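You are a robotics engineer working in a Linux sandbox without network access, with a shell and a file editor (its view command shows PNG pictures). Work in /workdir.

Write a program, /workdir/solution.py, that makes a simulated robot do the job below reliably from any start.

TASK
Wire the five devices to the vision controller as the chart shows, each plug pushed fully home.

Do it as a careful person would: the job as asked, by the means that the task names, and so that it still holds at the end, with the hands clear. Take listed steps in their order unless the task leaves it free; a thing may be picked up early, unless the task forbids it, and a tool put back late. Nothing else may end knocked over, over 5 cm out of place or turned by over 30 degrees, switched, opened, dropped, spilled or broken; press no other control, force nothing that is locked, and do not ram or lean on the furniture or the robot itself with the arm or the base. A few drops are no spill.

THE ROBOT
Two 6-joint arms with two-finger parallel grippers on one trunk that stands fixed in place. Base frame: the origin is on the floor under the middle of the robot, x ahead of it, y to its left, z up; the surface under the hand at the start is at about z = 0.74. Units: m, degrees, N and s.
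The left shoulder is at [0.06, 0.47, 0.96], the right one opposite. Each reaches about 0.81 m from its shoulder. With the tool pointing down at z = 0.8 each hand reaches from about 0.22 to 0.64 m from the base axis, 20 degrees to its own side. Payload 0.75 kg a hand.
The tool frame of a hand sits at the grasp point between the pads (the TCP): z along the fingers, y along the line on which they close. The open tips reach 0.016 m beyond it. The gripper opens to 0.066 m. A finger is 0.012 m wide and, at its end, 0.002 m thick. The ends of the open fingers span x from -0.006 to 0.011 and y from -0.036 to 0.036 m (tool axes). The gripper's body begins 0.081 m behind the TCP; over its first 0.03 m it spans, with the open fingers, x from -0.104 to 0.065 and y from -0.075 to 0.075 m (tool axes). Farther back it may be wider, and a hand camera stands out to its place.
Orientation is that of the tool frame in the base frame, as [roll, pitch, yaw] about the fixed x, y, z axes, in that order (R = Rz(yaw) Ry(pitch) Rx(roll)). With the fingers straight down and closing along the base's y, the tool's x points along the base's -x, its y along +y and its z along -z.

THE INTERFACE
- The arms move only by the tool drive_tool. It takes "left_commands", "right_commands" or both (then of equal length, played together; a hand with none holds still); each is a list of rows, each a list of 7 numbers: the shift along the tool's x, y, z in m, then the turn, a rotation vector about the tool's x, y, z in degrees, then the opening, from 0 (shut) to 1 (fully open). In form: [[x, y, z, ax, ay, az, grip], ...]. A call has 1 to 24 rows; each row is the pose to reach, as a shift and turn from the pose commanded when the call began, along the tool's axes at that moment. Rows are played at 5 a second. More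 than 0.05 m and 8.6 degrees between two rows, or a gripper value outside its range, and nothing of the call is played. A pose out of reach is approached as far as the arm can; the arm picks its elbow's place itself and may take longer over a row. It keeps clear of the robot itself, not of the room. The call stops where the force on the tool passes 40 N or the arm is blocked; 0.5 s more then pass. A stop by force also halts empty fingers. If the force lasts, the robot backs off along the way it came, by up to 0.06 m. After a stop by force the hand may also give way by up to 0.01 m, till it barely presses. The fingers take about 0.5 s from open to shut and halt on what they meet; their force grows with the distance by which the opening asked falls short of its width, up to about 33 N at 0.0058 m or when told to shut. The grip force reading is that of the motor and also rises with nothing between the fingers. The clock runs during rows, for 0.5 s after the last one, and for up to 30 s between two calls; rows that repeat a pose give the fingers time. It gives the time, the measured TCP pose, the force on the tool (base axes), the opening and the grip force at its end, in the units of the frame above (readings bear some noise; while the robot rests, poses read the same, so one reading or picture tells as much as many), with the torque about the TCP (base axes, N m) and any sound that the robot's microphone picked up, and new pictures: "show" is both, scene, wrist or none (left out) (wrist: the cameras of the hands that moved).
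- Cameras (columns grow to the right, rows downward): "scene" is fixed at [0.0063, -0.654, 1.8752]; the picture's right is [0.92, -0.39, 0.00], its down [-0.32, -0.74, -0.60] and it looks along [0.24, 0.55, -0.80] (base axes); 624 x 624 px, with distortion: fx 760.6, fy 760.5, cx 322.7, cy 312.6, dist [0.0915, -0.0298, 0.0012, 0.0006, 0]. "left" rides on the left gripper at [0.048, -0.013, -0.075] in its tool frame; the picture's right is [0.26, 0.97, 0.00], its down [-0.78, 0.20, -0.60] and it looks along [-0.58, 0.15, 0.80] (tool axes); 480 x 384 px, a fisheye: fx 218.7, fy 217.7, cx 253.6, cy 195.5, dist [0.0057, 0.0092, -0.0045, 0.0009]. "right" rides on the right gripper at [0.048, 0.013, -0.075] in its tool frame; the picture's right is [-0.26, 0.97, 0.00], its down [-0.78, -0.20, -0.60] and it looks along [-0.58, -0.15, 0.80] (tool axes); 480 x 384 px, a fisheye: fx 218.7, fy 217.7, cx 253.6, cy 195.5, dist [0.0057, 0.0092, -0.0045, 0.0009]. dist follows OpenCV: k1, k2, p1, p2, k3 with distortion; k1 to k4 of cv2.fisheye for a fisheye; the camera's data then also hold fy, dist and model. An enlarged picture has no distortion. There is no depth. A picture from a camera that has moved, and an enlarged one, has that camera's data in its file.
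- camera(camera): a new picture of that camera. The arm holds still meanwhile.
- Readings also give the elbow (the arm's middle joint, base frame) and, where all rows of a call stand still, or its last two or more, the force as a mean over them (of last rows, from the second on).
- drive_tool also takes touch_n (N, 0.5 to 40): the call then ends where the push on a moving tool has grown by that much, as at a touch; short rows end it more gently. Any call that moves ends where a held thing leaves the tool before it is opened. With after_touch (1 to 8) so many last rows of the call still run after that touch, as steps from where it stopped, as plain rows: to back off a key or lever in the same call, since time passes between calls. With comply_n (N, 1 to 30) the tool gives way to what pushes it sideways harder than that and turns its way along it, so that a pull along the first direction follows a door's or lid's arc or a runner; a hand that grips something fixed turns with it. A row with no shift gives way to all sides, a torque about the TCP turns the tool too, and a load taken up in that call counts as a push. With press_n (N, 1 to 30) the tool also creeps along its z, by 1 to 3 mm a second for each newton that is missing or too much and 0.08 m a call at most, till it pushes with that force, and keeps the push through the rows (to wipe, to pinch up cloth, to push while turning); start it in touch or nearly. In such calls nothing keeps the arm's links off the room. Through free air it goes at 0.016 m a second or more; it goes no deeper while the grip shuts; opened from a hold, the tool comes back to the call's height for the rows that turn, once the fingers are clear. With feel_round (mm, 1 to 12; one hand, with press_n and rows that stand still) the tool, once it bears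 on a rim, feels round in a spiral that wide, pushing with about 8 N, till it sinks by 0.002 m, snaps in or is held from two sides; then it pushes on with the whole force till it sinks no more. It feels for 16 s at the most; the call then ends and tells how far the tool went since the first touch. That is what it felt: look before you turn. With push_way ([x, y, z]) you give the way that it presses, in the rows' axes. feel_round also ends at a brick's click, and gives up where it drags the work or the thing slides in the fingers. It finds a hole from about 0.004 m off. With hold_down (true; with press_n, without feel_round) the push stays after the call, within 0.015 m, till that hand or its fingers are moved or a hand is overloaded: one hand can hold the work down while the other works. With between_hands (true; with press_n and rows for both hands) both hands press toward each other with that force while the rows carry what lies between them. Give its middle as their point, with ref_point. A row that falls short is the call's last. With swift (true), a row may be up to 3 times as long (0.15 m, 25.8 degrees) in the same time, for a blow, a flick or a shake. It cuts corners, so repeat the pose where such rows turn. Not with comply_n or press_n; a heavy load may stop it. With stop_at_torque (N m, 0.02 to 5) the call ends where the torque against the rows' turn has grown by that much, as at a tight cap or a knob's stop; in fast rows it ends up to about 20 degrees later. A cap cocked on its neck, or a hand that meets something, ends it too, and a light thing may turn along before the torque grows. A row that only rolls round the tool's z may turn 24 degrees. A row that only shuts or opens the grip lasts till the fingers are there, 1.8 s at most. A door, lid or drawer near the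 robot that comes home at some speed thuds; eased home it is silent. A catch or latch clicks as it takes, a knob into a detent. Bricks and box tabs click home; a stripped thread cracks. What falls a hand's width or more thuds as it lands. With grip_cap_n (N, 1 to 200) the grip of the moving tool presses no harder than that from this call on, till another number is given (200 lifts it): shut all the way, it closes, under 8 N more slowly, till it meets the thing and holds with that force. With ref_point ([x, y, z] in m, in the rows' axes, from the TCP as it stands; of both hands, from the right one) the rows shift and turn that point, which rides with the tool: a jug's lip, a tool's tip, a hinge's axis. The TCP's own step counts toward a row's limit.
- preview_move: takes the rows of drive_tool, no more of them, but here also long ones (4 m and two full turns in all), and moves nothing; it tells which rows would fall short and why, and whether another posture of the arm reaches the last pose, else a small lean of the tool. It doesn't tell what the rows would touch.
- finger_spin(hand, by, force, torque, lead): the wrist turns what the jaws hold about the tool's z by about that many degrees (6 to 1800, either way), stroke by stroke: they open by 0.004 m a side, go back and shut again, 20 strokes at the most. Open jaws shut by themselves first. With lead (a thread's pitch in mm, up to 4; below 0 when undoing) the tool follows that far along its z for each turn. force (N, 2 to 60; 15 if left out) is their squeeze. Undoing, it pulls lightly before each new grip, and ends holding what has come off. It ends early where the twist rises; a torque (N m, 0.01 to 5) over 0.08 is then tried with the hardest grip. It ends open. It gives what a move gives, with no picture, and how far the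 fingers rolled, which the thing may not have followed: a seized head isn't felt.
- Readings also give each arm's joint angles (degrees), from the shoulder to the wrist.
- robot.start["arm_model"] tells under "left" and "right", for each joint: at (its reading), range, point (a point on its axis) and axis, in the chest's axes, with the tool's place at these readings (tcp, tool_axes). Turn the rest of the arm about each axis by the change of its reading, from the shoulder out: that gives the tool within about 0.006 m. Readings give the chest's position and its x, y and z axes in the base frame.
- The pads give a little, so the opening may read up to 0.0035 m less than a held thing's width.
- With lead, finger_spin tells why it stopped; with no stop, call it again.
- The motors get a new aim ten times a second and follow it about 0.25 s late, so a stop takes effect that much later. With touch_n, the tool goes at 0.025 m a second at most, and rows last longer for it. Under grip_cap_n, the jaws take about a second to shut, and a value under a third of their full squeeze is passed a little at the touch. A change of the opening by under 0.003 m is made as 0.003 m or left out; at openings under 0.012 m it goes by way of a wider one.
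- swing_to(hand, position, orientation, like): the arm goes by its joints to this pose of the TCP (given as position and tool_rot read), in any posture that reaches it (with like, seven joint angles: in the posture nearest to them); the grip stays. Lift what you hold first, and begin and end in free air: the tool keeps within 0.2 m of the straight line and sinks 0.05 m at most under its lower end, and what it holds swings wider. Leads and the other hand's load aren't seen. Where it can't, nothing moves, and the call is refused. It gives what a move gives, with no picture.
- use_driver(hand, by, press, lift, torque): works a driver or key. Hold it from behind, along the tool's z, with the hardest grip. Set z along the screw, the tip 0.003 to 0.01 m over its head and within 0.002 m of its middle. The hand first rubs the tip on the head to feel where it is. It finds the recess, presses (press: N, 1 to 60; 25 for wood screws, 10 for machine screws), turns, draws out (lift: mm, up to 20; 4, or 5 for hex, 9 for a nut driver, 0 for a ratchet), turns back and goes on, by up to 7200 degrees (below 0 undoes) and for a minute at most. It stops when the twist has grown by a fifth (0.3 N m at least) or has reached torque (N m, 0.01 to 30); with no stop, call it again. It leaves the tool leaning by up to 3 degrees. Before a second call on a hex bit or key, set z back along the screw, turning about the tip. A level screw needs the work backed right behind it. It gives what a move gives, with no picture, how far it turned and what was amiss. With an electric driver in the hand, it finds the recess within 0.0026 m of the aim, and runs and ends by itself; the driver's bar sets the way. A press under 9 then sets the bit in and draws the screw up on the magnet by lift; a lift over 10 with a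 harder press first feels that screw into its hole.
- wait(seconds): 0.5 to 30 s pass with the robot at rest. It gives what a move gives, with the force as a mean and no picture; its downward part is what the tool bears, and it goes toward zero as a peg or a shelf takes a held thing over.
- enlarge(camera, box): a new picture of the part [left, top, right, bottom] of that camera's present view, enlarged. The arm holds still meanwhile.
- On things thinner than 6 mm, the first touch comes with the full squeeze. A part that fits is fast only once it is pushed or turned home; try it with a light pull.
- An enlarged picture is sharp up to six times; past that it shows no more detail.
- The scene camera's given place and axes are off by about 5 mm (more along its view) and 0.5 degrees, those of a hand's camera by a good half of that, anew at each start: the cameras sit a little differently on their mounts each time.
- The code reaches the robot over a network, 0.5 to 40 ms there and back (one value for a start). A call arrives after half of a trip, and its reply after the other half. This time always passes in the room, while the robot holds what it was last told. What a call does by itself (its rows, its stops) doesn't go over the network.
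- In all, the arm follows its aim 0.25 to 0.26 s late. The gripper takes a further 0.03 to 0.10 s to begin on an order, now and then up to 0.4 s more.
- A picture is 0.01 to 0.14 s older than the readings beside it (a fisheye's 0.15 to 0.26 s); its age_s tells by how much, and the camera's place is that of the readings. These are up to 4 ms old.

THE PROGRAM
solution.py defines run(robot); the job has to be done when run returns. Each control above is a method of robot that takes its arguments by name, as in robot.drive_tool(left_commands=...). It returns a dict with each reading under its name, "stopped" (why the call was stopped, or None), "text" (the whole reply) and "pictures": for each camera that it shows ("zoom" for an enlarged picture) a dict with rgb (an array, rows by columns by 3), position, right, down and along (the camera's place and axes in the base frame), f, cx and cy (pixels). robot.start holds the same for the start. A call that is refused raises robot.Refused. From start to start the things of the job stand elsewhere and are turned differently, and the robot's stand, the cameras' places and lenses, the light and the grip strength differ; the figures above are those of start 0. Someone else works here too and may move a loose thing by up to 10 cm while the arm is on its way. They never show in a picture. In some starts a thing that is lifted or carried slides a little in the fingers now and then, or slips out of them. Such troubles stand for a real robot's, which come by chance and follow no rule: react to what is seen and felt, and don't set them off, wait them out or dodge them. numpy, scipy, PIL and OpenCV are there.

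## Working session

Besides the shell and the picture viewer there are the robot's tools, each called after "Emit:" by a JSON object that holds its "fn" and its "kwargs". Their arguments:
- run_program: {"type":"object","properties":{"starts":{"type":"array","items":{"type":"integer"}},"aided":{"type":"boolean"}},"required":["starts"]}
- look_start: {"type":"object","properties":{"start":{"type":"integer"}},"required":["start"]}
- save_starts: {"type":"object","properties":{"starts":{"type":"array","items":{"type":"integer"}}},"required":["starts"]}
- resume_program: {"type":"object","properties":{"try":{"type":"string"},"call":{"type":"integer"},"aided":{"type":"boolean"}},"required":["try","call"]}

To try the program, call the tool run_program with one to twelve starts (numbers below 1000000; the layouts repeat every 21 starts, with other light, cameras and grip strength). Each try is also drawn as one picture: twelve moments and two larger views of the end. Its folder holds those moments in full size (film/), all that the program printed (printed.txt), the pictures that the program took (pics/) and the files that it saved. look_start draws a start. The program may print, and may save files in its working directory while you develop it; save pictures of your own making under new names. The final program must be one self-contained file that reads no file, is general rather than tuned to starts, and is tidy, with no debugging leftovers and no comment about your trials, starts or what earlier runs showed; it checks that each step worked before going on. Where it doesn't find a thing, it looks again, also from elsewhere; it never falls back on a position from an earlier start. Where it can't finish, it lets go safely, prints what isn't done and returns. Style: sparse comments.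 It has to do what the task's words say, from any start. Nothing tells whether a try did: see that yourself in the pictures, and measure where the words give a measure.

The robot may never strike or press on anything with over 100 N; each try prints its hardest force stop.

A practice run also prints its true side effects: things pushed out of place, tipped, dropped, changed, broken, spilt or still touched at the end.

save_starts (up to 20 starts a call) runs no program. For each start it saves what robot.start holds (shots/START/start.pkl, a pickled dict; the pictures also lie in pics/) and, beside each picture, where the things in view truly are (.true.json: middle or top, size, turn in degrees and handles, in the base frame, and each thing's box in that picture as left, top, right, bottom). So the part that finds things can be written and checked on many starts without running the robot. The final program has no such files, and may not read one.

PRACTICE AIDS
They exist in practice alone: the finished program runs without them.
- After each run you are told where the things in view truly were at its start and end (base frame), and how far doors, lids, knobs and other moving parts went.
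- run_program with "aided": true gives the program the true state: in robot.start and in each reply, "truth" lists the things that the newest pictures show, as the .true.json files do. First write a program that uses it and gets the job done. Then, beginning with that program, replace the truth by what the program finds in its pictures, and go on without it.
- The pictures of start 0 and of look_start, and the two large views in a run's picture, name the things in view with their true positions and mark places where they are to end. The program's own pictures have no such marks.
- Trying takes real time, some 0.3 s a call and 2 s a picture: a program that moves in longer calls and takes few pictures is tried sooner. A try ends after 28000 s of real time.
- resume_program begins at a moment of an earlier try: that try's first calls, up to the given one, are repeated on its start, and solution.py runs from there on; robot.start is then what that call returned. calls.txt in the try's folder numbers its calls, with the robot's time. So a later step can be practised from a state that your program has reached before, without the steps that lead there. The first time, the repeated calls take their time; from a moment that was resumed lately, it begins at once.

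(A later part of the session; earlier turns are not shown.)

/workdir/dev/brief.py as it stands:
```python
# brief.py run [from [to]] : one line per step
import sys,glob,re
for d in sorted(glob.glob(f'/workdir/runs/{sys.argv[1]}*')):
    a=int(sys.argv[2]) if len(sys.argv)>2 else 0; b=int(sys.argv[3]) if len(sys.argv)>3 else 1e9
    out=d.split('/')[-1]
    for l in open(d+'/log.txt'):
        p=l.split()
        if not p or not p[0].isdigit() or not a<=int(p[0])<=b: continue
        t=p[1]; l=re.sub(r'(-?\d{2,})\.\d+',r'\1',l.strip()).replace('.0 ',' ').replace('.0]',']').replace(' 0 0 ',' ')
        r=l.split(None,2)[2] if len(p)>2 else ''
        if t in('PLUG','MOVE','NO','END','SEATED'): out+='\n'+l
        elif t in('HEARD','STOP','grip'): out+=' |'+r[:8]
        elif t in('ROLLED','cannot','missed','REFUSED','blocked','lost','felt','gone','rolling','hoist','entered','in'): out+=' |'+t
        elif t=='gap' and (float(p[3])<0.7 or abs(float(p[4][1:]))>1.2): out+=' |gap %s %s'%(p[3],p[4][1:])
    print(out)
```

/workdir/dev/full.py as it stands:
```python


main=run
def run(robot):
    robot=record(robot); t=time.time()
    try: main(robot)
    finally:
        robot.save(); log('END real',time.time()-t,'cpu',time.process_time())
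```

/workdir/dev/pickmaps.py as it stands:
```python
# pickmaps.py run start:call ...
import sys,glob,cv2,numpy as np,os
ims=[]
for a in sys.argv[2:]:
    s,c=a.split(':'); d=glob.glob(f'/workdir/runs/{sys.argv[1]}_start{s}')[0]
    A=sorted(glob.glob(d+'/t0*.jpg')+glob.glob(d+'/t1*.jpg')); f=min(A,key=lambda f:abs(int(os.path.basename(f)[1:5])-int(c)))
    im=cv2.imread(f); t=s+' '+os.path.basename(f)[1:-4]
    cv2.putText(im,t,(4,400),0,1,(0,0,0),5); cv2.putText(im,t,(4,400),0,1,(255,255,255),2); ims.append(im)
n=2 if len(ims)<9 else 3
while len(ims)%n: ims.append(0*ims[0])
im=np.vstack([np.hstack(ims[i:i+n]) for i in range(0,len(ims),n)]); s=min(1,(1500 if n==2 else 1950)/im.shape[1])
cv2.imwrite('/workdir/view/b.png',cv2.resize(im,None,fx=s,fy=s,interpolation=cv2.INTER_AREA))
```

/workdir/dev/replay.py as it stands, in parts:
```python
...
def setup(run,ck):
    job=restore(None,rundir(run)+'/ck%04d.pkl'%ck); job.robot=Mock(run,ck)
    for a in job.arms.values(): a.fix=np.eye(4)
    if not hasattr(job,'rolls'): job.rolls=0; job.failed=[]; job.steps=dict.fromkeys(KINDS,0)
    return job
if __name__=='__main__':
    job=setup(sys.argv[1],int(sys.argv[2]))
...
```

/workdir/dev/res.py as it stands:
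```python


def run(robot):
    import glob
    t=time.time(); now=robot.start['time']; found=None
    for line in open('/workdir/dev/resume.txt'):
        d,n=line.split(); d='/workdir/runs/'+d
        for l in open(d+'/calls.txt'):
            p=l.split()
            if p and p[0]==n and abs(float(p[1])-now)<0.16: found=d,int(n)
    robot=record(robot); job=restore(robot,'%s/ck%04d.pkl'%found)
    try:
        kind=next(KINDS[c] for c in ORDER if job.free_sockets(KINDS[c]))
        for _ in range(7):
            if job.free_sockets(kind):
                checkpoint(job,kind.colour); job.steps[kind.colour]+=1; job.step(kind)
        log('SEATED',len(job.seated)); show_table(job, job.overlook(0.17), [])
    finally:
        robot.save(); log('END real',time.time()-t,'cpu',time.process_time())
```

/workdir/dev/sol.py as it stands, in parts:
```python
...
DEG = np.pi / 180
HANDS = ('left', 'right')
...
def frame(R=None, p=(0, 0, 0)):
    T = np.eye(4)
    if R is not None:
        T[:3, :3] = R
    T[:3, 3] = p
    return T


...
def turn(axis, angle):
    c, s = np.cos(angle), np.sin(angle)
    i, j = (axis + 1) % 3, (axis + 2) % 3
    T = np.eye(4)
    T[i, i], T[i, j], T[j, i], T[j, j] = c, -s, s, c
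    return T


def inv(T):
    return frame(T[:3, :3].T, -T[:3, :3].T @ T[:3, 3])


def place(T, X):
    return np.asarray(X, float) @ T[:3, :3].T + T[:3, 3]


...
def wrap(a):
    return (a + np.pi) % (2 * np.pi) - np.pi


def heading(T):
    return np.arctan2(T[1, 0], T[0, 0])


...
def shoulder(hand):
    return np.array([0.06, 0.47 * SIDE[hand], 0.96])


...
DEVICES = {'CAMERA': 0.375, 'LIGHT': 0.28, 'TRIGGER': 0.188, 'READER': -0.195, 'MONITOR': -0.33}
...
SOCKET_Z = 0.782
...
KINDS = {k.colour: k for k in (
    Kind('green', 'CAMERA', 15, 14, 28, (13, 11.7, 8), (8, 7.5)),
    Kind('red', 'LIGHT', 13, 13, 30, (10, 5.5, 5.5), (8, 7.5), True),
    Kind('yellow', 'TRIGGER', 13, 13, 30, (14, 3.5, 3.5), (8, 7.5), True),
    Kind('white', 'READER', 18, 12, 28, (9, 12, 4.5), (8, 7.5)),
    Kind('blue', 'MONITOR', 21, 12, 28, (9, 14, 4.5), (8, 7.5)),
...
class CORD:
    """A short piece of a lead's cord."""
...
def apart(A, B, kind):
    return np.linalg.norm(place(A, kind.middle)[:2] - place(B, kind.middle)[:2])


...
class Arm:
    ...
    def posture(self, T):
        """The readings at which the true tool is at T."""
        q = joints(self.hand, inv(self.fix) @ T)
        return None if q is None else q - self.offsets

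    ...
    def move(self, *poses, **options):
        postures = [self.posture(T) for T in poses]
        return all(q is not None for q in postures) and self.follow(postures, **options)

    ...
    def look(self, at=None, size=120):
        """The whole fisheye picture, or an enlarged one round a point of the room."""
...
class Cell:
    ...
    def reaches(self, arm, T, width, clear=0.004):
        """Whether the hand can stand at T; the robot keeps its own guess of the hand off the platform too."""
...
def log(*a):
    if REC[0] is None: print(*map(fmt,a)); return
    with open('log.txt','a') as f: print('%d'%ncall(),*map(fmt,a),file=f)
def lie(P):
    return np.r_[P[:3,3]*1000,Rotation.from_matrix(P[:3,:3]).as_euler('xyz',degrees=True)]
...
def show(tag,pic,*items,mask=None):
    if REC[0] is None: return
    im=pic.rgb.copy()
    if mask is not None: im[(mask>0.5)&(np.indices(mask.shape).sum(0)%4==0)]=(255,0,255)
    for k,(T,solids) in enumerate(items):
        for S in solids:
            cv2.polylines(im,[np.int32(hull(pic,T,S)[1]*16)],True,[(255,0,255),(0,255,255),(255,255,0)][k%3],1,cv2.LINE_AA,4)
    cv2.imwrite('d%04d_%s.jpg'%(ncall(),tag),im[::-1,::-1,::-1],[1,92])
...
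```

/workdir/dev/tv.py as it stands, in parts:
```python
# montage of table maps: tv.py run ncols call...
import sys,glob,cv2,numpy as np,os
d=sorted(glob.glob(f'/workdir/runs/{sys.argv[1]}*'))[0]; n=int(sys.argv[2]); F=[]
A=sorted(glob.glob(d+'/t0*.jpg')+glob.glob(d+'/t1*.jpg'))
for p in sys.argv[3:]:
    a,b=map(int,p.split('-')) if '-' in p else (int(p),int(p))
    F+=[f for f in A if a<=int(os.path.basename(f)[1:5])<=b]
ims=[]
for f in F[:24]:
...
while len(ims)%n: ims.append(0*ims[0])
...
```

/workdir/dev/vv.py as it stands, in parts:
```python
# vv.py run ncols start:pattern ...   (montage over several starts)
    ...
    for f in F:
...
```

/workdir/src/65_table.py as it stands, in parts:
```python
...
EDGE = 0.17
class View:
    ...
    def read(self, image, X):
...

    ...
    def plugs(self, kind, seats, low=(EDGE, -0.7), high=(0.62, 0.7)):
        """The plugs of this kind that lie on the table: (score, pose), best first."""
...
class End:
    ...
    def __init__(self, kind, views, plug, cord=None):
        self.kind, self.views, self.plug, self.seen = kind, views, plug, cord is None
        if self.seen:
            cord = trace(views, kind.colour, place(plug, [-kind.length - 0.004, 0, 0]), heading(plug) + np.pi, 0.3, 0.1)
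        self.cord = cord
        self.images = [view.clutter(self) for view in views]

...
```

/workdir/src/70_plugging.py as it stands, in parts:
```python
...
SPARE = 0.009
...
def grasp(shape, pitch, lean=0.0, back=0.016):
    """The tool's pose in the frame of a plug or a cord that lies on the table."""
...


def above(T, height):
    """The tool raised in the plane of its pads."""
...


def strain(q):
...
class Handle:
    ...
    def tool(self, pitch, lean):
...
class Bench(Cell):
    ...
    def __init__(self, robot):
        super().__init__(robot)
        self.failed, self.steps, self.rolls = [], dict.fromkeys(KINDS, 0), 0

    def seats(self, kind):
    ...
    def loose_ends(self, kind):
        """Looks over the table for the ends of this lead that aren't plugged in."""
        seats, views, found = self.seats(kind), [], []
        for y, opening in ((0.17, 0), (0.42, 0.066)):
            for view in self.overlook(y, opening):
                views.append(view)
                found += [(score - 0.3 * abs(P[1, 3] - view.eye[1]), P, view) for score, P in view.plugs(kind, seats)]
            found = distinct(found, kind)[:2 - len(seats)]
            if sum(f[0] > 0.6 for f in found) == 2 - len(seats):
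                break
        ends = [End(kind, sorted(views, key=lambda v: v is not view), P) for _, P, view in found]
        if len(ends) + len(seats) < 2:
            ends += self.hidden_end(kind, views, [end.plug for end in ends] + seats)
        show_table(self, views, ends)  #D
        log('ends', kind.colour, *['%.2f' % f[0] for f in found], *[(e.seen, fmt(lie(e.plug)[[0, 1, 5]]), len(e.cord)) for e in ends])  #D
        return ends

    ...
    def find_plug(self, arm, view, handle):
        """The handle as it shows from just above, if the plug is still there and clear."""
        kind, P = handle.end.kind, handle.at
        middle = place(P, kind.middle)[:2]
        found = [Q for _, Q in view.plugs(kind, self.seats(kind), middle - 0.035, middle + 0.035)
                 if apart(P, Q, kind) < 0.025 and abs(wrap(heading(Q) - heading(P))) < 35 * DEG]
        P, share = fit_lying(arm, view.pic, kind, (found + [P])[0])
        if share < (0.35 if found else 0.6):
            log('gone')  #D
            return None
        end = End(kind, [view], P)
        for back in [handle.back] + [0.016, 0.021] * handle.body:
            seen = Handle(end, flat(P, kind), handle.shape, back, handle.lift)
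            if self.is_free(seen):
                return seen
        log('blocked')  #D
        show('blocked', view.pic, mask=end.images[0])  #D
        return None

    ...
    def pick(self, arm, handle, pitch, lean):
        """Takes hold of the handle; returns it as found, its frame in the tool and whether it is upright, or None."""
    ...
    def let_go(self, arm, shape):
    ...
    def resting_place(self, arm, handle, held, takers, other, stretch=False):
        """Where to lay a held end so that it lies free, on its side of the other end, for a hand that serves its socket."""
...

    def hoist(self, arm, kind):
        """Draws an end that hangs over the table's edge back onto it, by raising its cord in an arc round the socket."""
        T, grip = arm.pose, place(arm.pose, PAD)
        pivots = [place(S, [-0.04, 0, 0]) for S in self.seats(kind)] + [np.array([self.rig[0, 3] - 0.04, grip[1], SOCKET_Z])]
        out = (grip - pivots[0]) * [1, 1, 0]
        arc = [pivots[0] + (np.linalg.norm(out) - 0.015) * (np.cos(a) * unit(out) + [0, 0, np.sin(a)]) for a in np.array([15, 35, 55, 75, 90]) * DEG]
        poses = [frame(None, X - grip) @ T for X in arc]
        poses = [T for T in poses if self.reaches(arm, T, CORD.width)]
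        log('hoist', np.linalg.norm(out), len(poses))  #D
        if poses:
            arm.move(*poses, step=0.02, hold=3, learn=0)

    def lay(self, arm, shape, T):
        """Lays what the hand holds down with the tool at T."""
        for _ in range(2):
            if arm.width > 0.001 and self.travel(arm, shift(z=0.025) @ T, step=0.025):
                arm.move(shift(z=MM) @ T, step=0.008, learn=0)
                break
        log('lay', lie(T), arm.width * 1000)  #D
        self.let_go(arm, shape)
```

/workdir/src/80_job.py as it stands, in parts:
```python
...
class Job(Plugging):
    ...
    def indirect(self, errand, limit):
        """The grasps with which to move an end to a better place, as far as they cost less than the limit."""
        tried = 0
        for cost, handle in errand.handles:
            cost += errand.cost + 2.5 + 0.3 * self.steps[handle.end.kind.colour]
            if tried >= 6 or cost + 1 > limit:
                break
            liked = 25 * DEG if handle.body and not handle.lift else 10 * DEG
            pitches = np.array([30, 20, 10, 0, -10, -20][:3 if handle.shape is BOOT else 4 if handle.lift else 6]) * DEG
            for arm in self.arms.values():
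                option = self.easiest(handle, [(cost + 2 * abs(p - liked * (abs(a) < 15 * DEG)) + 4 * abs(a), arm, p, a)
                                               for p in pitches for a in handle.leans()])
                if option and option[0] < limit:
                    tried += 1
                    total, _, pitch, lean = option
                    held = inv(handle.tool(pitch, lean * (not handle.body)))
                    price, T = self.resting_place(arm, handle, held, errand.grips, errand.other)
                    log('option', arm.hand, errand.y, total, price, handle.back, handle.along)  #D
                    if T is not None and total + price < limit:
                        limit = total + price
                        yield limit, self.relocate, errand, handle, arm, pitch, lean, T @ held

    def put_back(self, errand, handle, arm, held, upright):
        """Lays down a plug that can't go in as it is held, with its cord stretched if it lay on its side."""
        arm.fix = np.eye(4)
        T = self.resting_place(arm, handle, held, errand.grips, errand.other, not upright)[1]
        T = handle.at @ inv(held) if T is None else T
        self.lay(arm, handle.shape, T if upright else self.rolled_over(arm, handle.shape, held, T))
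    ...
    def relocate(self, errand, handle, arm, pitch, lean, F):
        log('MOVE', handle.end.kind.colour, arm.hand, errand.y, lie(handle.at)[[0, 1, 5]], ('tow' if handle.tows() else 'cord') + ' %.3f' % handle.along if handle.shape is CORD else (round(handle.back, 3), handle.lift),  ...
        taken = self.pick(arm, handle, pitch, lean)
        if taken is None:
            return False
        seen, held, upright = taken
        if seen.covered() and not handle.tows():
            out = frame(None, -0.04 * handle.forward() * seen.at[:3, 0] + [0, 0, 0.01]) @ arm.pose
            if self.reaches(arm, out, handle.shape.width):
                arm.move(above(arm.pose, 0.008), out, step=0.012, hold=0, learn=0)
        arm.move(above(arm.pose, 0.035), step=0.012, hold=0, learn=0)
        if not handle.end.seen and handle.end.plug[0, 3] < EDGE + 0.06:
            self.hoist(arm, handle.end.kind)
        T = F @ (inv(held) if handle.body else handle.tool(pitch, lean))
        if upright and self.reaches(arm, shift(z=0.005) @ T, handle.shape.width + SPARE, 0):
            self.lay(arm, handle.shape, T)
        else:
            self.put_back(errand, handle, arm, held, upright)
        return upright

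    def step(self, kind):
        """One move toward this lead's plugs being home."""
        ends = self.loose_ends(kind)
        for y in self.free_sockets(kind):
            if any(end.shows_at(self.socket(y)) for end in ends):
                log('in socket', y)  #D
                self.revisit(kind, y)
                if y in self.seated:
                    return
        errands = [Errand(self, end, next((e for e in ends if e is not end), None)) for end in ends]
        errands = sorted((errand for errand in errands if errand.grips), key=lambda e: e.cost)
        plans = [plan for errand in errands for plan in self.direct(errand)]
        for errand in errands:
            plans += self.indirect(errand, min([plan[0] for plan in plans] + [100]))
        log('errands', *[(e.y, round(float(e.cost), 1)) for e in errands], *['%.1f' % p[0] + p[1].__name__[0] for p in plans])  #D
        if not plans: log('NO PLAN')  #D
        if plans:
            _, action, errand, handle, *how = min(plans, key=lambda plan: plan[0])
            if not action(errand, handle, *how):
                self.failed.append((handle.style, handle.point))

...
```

View /workdir/runs/019_start8/film.png

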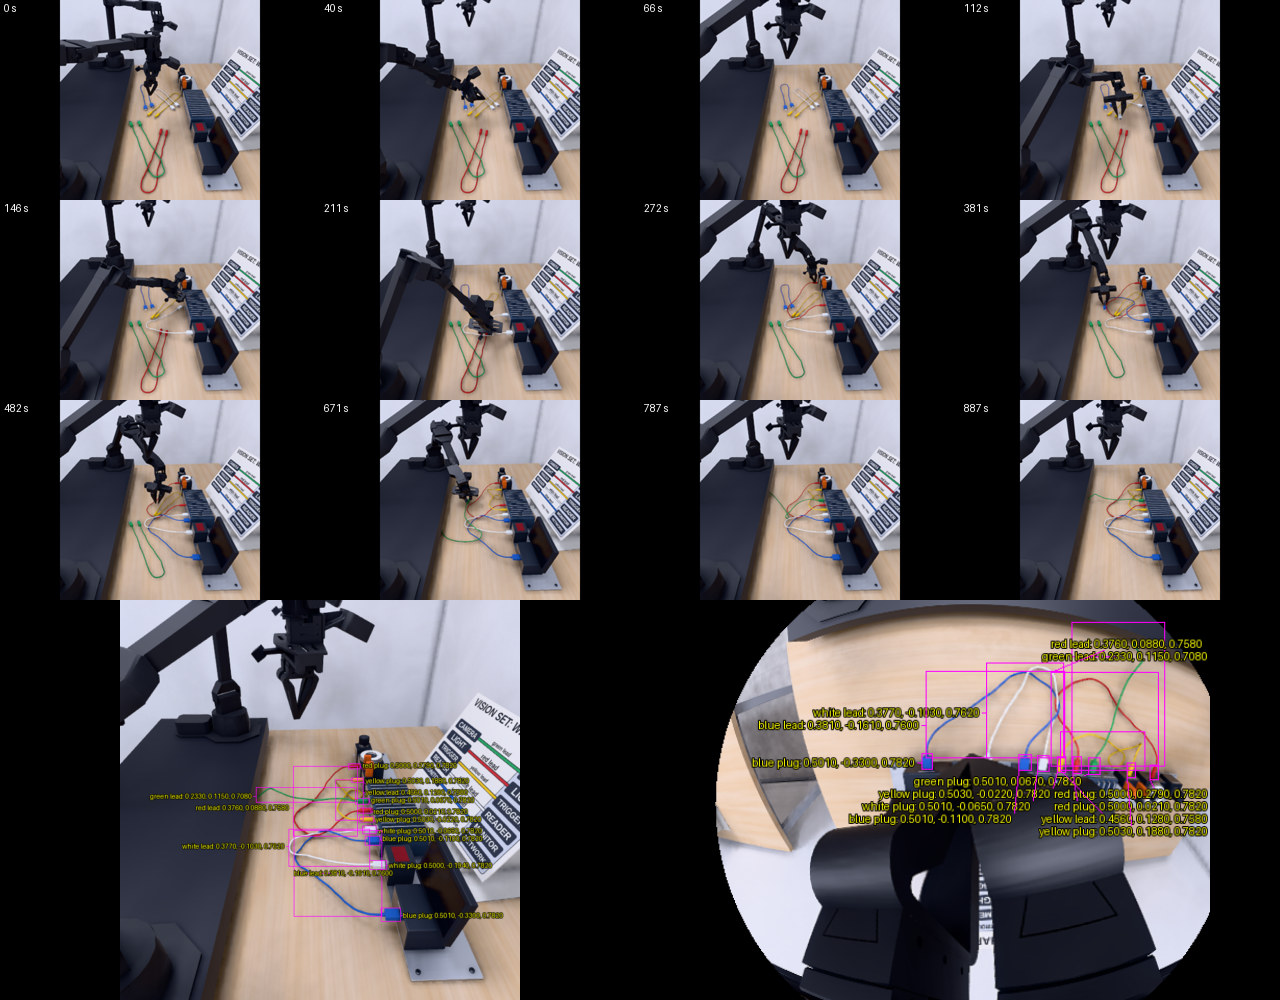

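```bash
cd /workdir && python3 dev/pickmaps.py 019 8:450 8:475 8:557 && python3 dev/vv.py 019 4 8:479 8:529 8:543; grep -n "def tool_axes" -A8 src/10_geometry.py; grep -n "def joints" -A28 src/10_geometry.py
```

```text
3
76:def tool_axes(pitch, yaw=0.0, lean=0.0):
77-    """Fingers down, tipped by pitch toward the heading yaw and rolled by lean about it."""
78-    return turn(2, yaw) @ turn(0, lean) @ turn(1, np.pi - pitch)
79-
80-
81-# ---------------------------------------------------------------- kinematics
82-
83-UPPER, BEND, FORE, REACH = np.hypot(0.3, 0.05955), np.arctan2(0.05955, 0.3), 0.3, 0.19975
84-
101:def joints(hand, T):
102-    w = T[:3, 3] - REACH * T[:3, 2] - shoulder(hand)
103-    d = np.linalg.norm(w)
104-    if not 0.1 < d < UPPER + FORE - 1e-4:
105-        return None
106-    waist, slope = np.arctan2(w[1], w[0]), np.arctan2(np.hypot(w[0], w[1]), w[2])
107-    upper = slope - np.arccos((UPPER ** 2 + d * d - FORE ** 2) / (2 * UPPER * d)) - BEND
108-    fore = slope + np.arccos((FORE ** 2 + d * d - UPPER ** 2) / (2 * FORE * d))
109-    M = (turn(2, waist) @ turn(1, fore)).T @ T
110-    return np.array([waist, upper, fore - upper, np.arctan2(M[1, 2], M[0, 2]),
111-                     np.arccos(np.clip(M[2, 2], -1, 1)), np.arctan2(M[2, 1], -M[2, 0])])
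112-
113-
114-# ---------------------------------------------------------------- pictures
115-
116-class Picture:
117-    def __init__(self, data):
118-        self.rgb = np.ascontiguousarray(data['rgb'])
119-        self.gray = self.rgb.astype(np.float32).mean(2)
120-        self.f = np.array([data['f'], data.get('fy', data['f'])])
121-        self.c = np.array([data['cx'], data['cy']])
122-        self.fisheye = data.get('model') == 'fisheye'
123-        self.k = data.get('dist')
124-        u, _, v = np.linalg.svd(np.array([data['right'], data['down'], data['along']]).T)
125-        self.pose = frame(u @ v, data['position'])
126-
127-    def stretch(self, t):
128-        k, t2 = self.k, t * t
129-        return 1 + t2 * (k[0] + t2 * (k[1] + t2 * (k[2] + t2 * k[3])))
```

View /workdir/view/b.png

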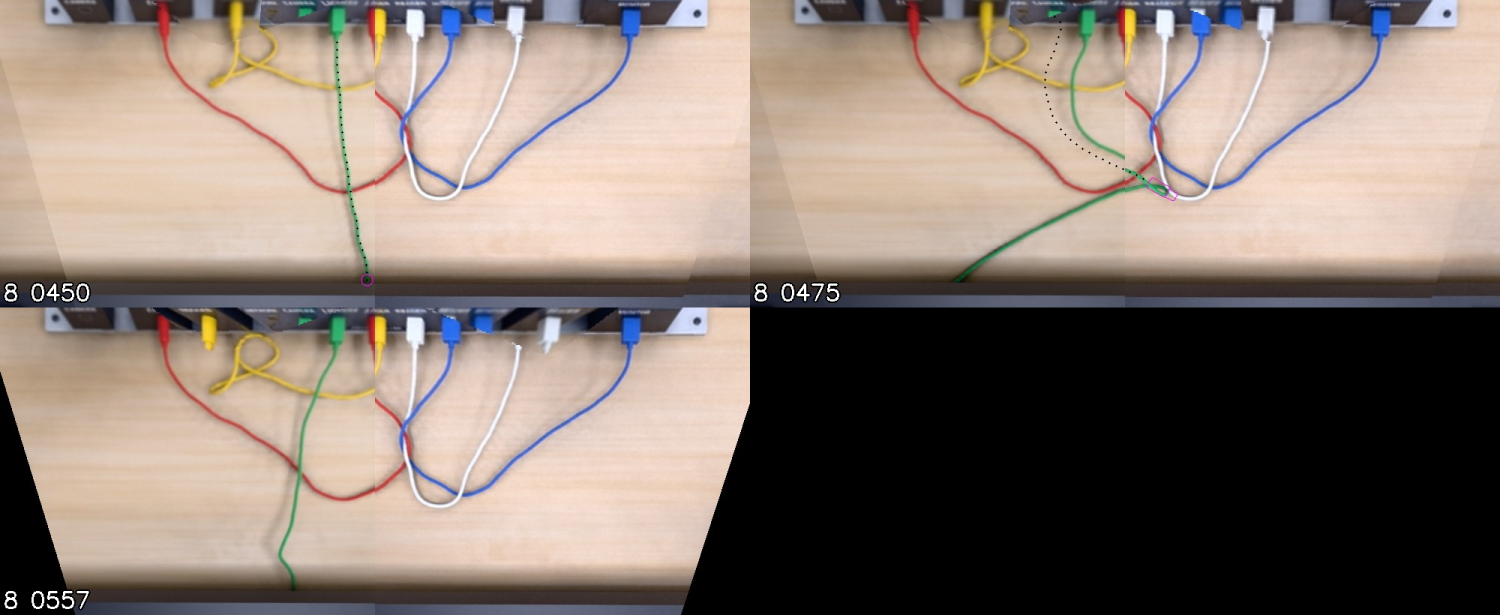

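```bash
cd /workdir && python3 - <<'E'
def sub(path,a,b,n=1):
    s=open(path).read(); assert s.count(a)>=1,(path,a); assert n==0 or s.count(a)==n,(path,a,s.count(a)); open(path,'w').write(s.replace(a,b))
P='src/70_plugging.py'
s=open(P).read()
a=s.index('    def hoist(self'); b=s.index('    def lay(self')
s=s[:a]+'''    def hoisting(self, arm, handle):
        """Poses that draw a hanging end back onto the table: up in an arc round the seated plug, and down to one side."""
        kind, grip, poses = handle.end.kind, handle.point, []
        pivot = ([place(S, [-0.04, 0, 0]) for S in self.seats(kind)] + [np.array([self.rig[0, 3] - 0.04, grip[1], SOCKET_Z])])[0]
        radius, azimuth = np.linalg.norm((grip - pivot)[:2]) - 0.015, np.arctan2(*(grip - pivot)[1::-1])
        swing = wrap(np.pi + np.sign(DEVICES[kind.device]) * 60 * DEG - azimuth)
        for rise, share in ((15, 0), (35, 0), (55, 0), (72, 0), (88, 0.5), (65, 1), (42, 1), (20, 1), (-5, 1)):
            X = pivot + radius * (turn(2, azimuth + share * swing) @ turn(1, -rise * DEG))[:3, 0]
            bearing = turn(2, np.arctan2(*(X - shoulder(arm.hand))[1::-1]))
            upright = turn(2, heading(handle.at) + share * swing) @ grasp(CORD, 0, 0, 0)
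            choices = [(frame(None, X) @ bearing @ turn(1, -tilt) @ inv(bearing) @ upright, tilt) for tilt in np.arange(0, 61, 10) * DEG]
            choices = [(strain(arm.posture(T)) + tilt, T) for T, tilt in choices if self.reaches(arm, T, CORD.width + SPARE)]
            poses += [min(choices, key=lambda c: c[0])[1]] if choices else []
        return poses

'''+s[b:]
open(P,'w').write(s)
sub(P,'''        self.failed, self.steps, self.rolls = [], dict.fromkeys(KINDS, 0), 0
''','''        self.failed, self.phantoms, self.steps, self.rolls = [], [], dict.fromkeys(KINDS, 0), 0
''')
sub(P,'''                found += [(score - 0.3 * abs(P[1, 3] - view.eye[1]), P, view) for score, P in view.plugs(kind, seats)]
''','''                found += [(score - 0.3 * abs(P[1, 3] - view.eye[1]), P, view) for score, P in view.plugs(kind, seats)
                          if score > 0.5 + 0.15 * sum(apart(P, Q, kind) < 0.012 for Q in self.phantoms)]
''')
sub(P,'''        if share < (0.35 if found else 0.6):
            log('gone')  #D
''','''        if share < (0.35 if found else 0.6):
            log('gone')  #D
            self.phantoms.append(handle.at)
''')
P='src/65_table.py'
sub(P,'''        self.cord = cord
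''','''        self.cord, self.hangs = cord, not self.seen and plug[0, 3] < EDGE + 0.05
''')
P='src/80_job.py'
sub(P,'''        if not handle.end.seen and handle.end.plug[0, 3] < EDGE + 0.06:
            self.hoist(arm, handle.end.kind)
''','')
sub(P,'''                    total, _, pitch, lean = option
                    held = inv(handle.tool(pitch, lean * (not handle.body)))
                    price, T = self.resting_place(arm, handle, held, errand.grips, errand.other)
                    log('option', arm.hand, errand.y, total, price, handle.back, handle.along)  #D
                    if T is not None and total + price < limit:
                        limit = total + price
                        yield limit, self.relocate, errand, handle, arm, pitch, lean, T @ held
''','''                    total, _, pitch, lean = option
                    if handle.end.hangs:
                        goal = self.hoisting(arm, handle)
                        action, price = self.hoist, 2 * (9 - len(goal)) + sum(strain(arm.posture(T)) for T in goal) / 3
                    else:
                        held = inv(handle.tool(pitch, lean * (not handle.body)))
                        price, T = self.resting_place(arm, handle, held, errand.grips, errand.other)
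                        action, goal = self.relocate, [] if T is None else T @ held
                    log('option', arm.hand, errand.y, total, price, handle.back, handle.along)  #D
                    if len(goal) and total + price < limit:
                        limit = total + price
                        yield limit, action, errand, handle, arm, pitch, lean, goal
''')
sub(P,'''    def step(self, kind):''','''    def hoist(self, errand, handle, arm, pitch, lean, poses):
        log('MOVE', handle.end.kind.colour, arm.hand, errand.y, lie(handle.at)[[0, 1, 5]], 'hoist %.3f' % handle.along, np.array([pitch, lean]) / DEG, len(poses), 'to', lie(poses[-1])[[0, 1, 2]])  #D
        if self.pick(arm, handle, pitch, lean) is None:
            return False
        arm.move(above(arm.pose, 0.03), step=0.012, hold=0, learn=0)
        arm.move(*poses[:5], step=0.02, hold=3, learn=0)  #D
        show('top', self.arms[HANDS[1 - HANDS.index(arm.hand)]].look())  #D
        poses = poses[5:]  #D
        arm.move(*poses, step=0.02, learn=0)
        log('lay', lie(arm.pose), arm.width * 1000)  #D
        self.let_go(arm, CORD)
        return True

    def step(self, kind):''')
sub('dev/res.py',"    try:\n","    job.phantoms=getattr(job,'phantoms',[])\n    try:\n")
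sub('dev/replay.py',"    return job\n","    job.phantoms=getattr(job,'phantoms',[])\n    return job\n")
E
python3 build.py dev/res.py && cd dev && python3 t22.py 018 8:450 11:597 0:409 7:443
```

```text
8:450 2s errands (0.375, 0.0) 8.1h 7.4h 7.2h || MOVE green left 0.375 [221 15 -163] hoist 0.035 [20 0.0] 9 to [353 -147 772]
11:597 2s errands (0.375, 0.0) 9.4h 9.0h 8.5h || MOVE green left 0.375 [243 -3.8 -158] hoist 0.075 [10 0.0] 9 to [355 -119 775]
0:409 2s errands (0.066, 0.0) 8.1h 8.1h || MOVE green left 0.066 [228 385 -167] hoist 0.045 [10 -10] 9 to [362 208 775]
7:443 2s errands (0.375, 0.0) 7.3h || MOVE green left 0.375 [203 23 -170] hoist 0.025 [30 0.0] 9 to [341 -153 771]
```

Emit:
{"fn": "resume_program", "kwargs": {"try": "runs/018_start8", "call": 442}}

```text
start 8: the program ran to its end; ended at 791 s after 60 calls; force stops 0; side effects: none; picture: runs/020_start8/film.png
truly, at the start (base frame, m): green lead middle [0.301, -0.248, 0.744]; green plug middle [0.212, -0.084, 0.747], turned 22.0 degrees; green plug middle [0.257, -0.081, 0.747], turned 22.0 degrees; red lead middle [0.338, -0.311, 0.744]; red plug middle [0.367, -0.147, 0.746], turned -12.0 degrees; red plug middle [0.395, -0.157, 0.746], turned -13.0 degrees; yellow lead middle [0.422, 0.109, 0.743]; yellow plug middle [0.308, -0.007, 0.746], turned 143.0 degrees; yellow plug middle [0.349, -0.023, 0.746], turned 143.0 degrees; white lead middle [0.397, 0.177, 0.745]; white plug middle [0.444, 0.046, 0.746], turned -153.0 degrees; white plug middle [0.474, 0.076, 0.746], turned -150.0 degrees; blue lead middle [0.279, 0.219, 0.743]; blue plug middle [0.283, 0.056, 0.746], turned -173.0 degrees; blue plug middle [0.322, 0.076, 0.746], turned -165.0 degrees
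truly, at the end (base frame, m): green lead middle [0.429, 0.233, 0.774]; green plug middle [0.503, 0.375, 0.783], turned -90.0 degrees; green plug middle [0.503, 0.065, 0.782], turned -88.0 degrees; red lead middle [0.374, 0.089, 0.76]; red plug middle [0.5, 0.279, 0.782], turned -87.0 degrees; red plug middle [0.5, 0.021, 0.782], turned -87.0 degrees; yellow lead middle [0.456, 0.129, 0.758]; yellow plug middle [0.503, -0.022, 0.782], turned -91.0 degrees; yellow plug middle [0.503, 0.188, 0.782], turned -91.0 degrees; white lead middle [0.377, -0.103, 0.762]; white plug middle [0.5, -0.193, 0.782], turned -95.0 degrees; white plug middle [0.501, -0.065, 0.782], turned -92.0 degrees; blue lead middle [0.382, -0.161, 0.76]; blue plug middle [0.501, -0.33, 0.782], turned -92.0 degrees; blue plug middle [0.501, -0.11, 0.782], turned -91.0 degrees
```

```bash
cd /workdir; python3 dev/brief.py 020; python3 dev/tv.py 020 2 0-999; python3 dev/vv.py 020 3 8:top
```

```text
020_start8
450 MOVE green left 0.375 [221 15 -164] hoist 0.035 [20 0] 9 to [353 -147 772] |2.3
471 PLUG green left 0.375 [253 52 150] (0.016, 0) [20 0 0] |13 |snap |gap 0.644 2.4
498 SEATED 10
502 END real 218 cpu 9.76
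1
```

View /workdir/view/b.png

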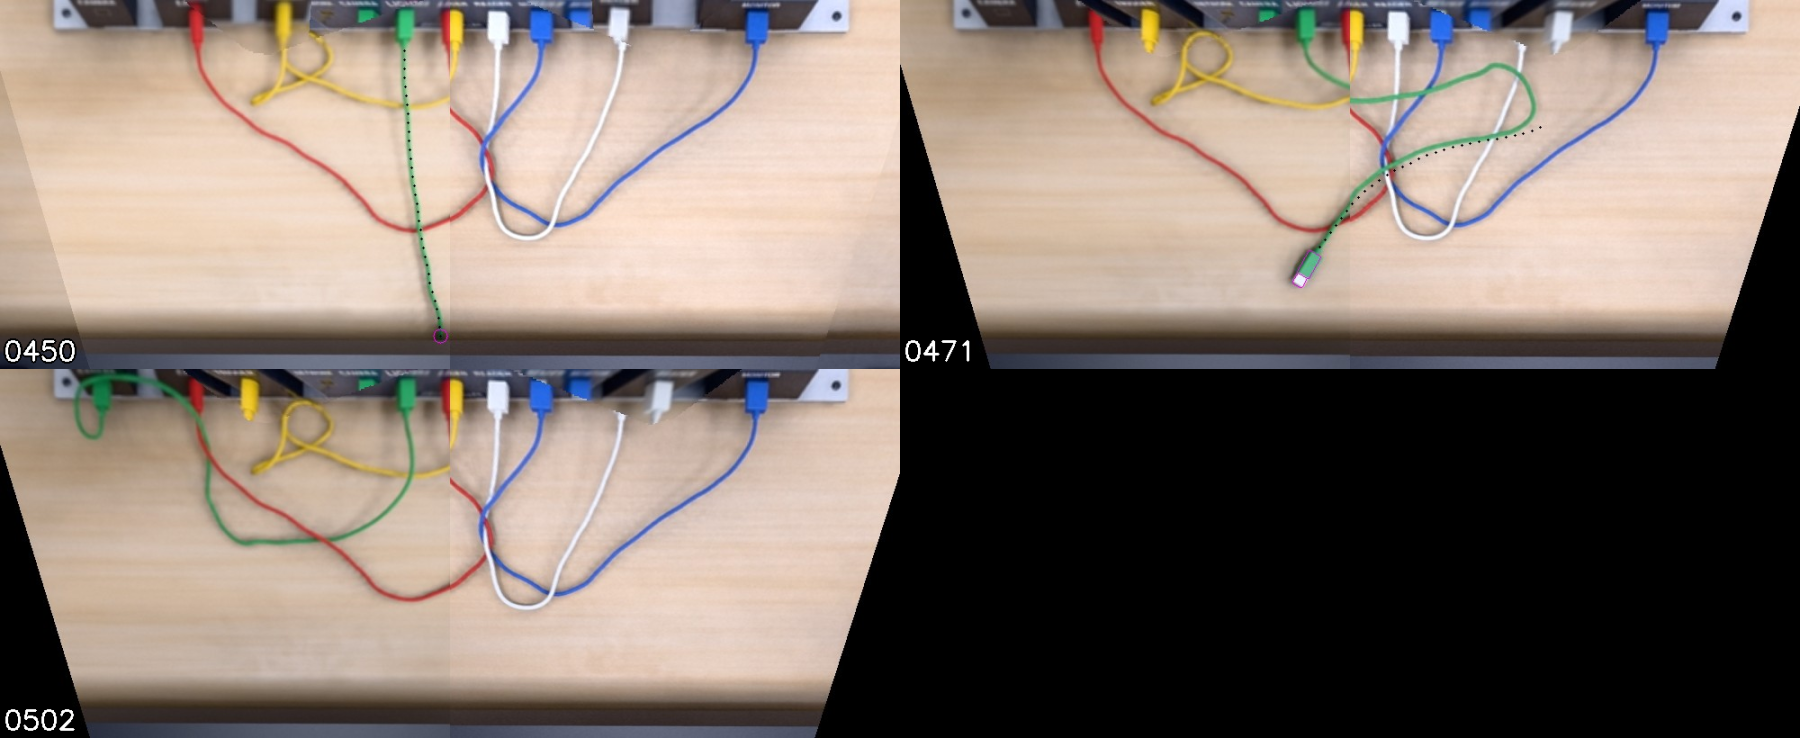

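```bash
cd /workdir && python3 - <<'E'
s=open('src/80_job.py').read()
a=s.index("        arm.move(*poses[:5]"); b=s.index("        arm.move(*poses, step=0.02, learn=0)")
open('src/80_job.py','w').write(s[:a]+s[b:])
E
python3 build.py dev/full.py
```

```text
(no output)
```

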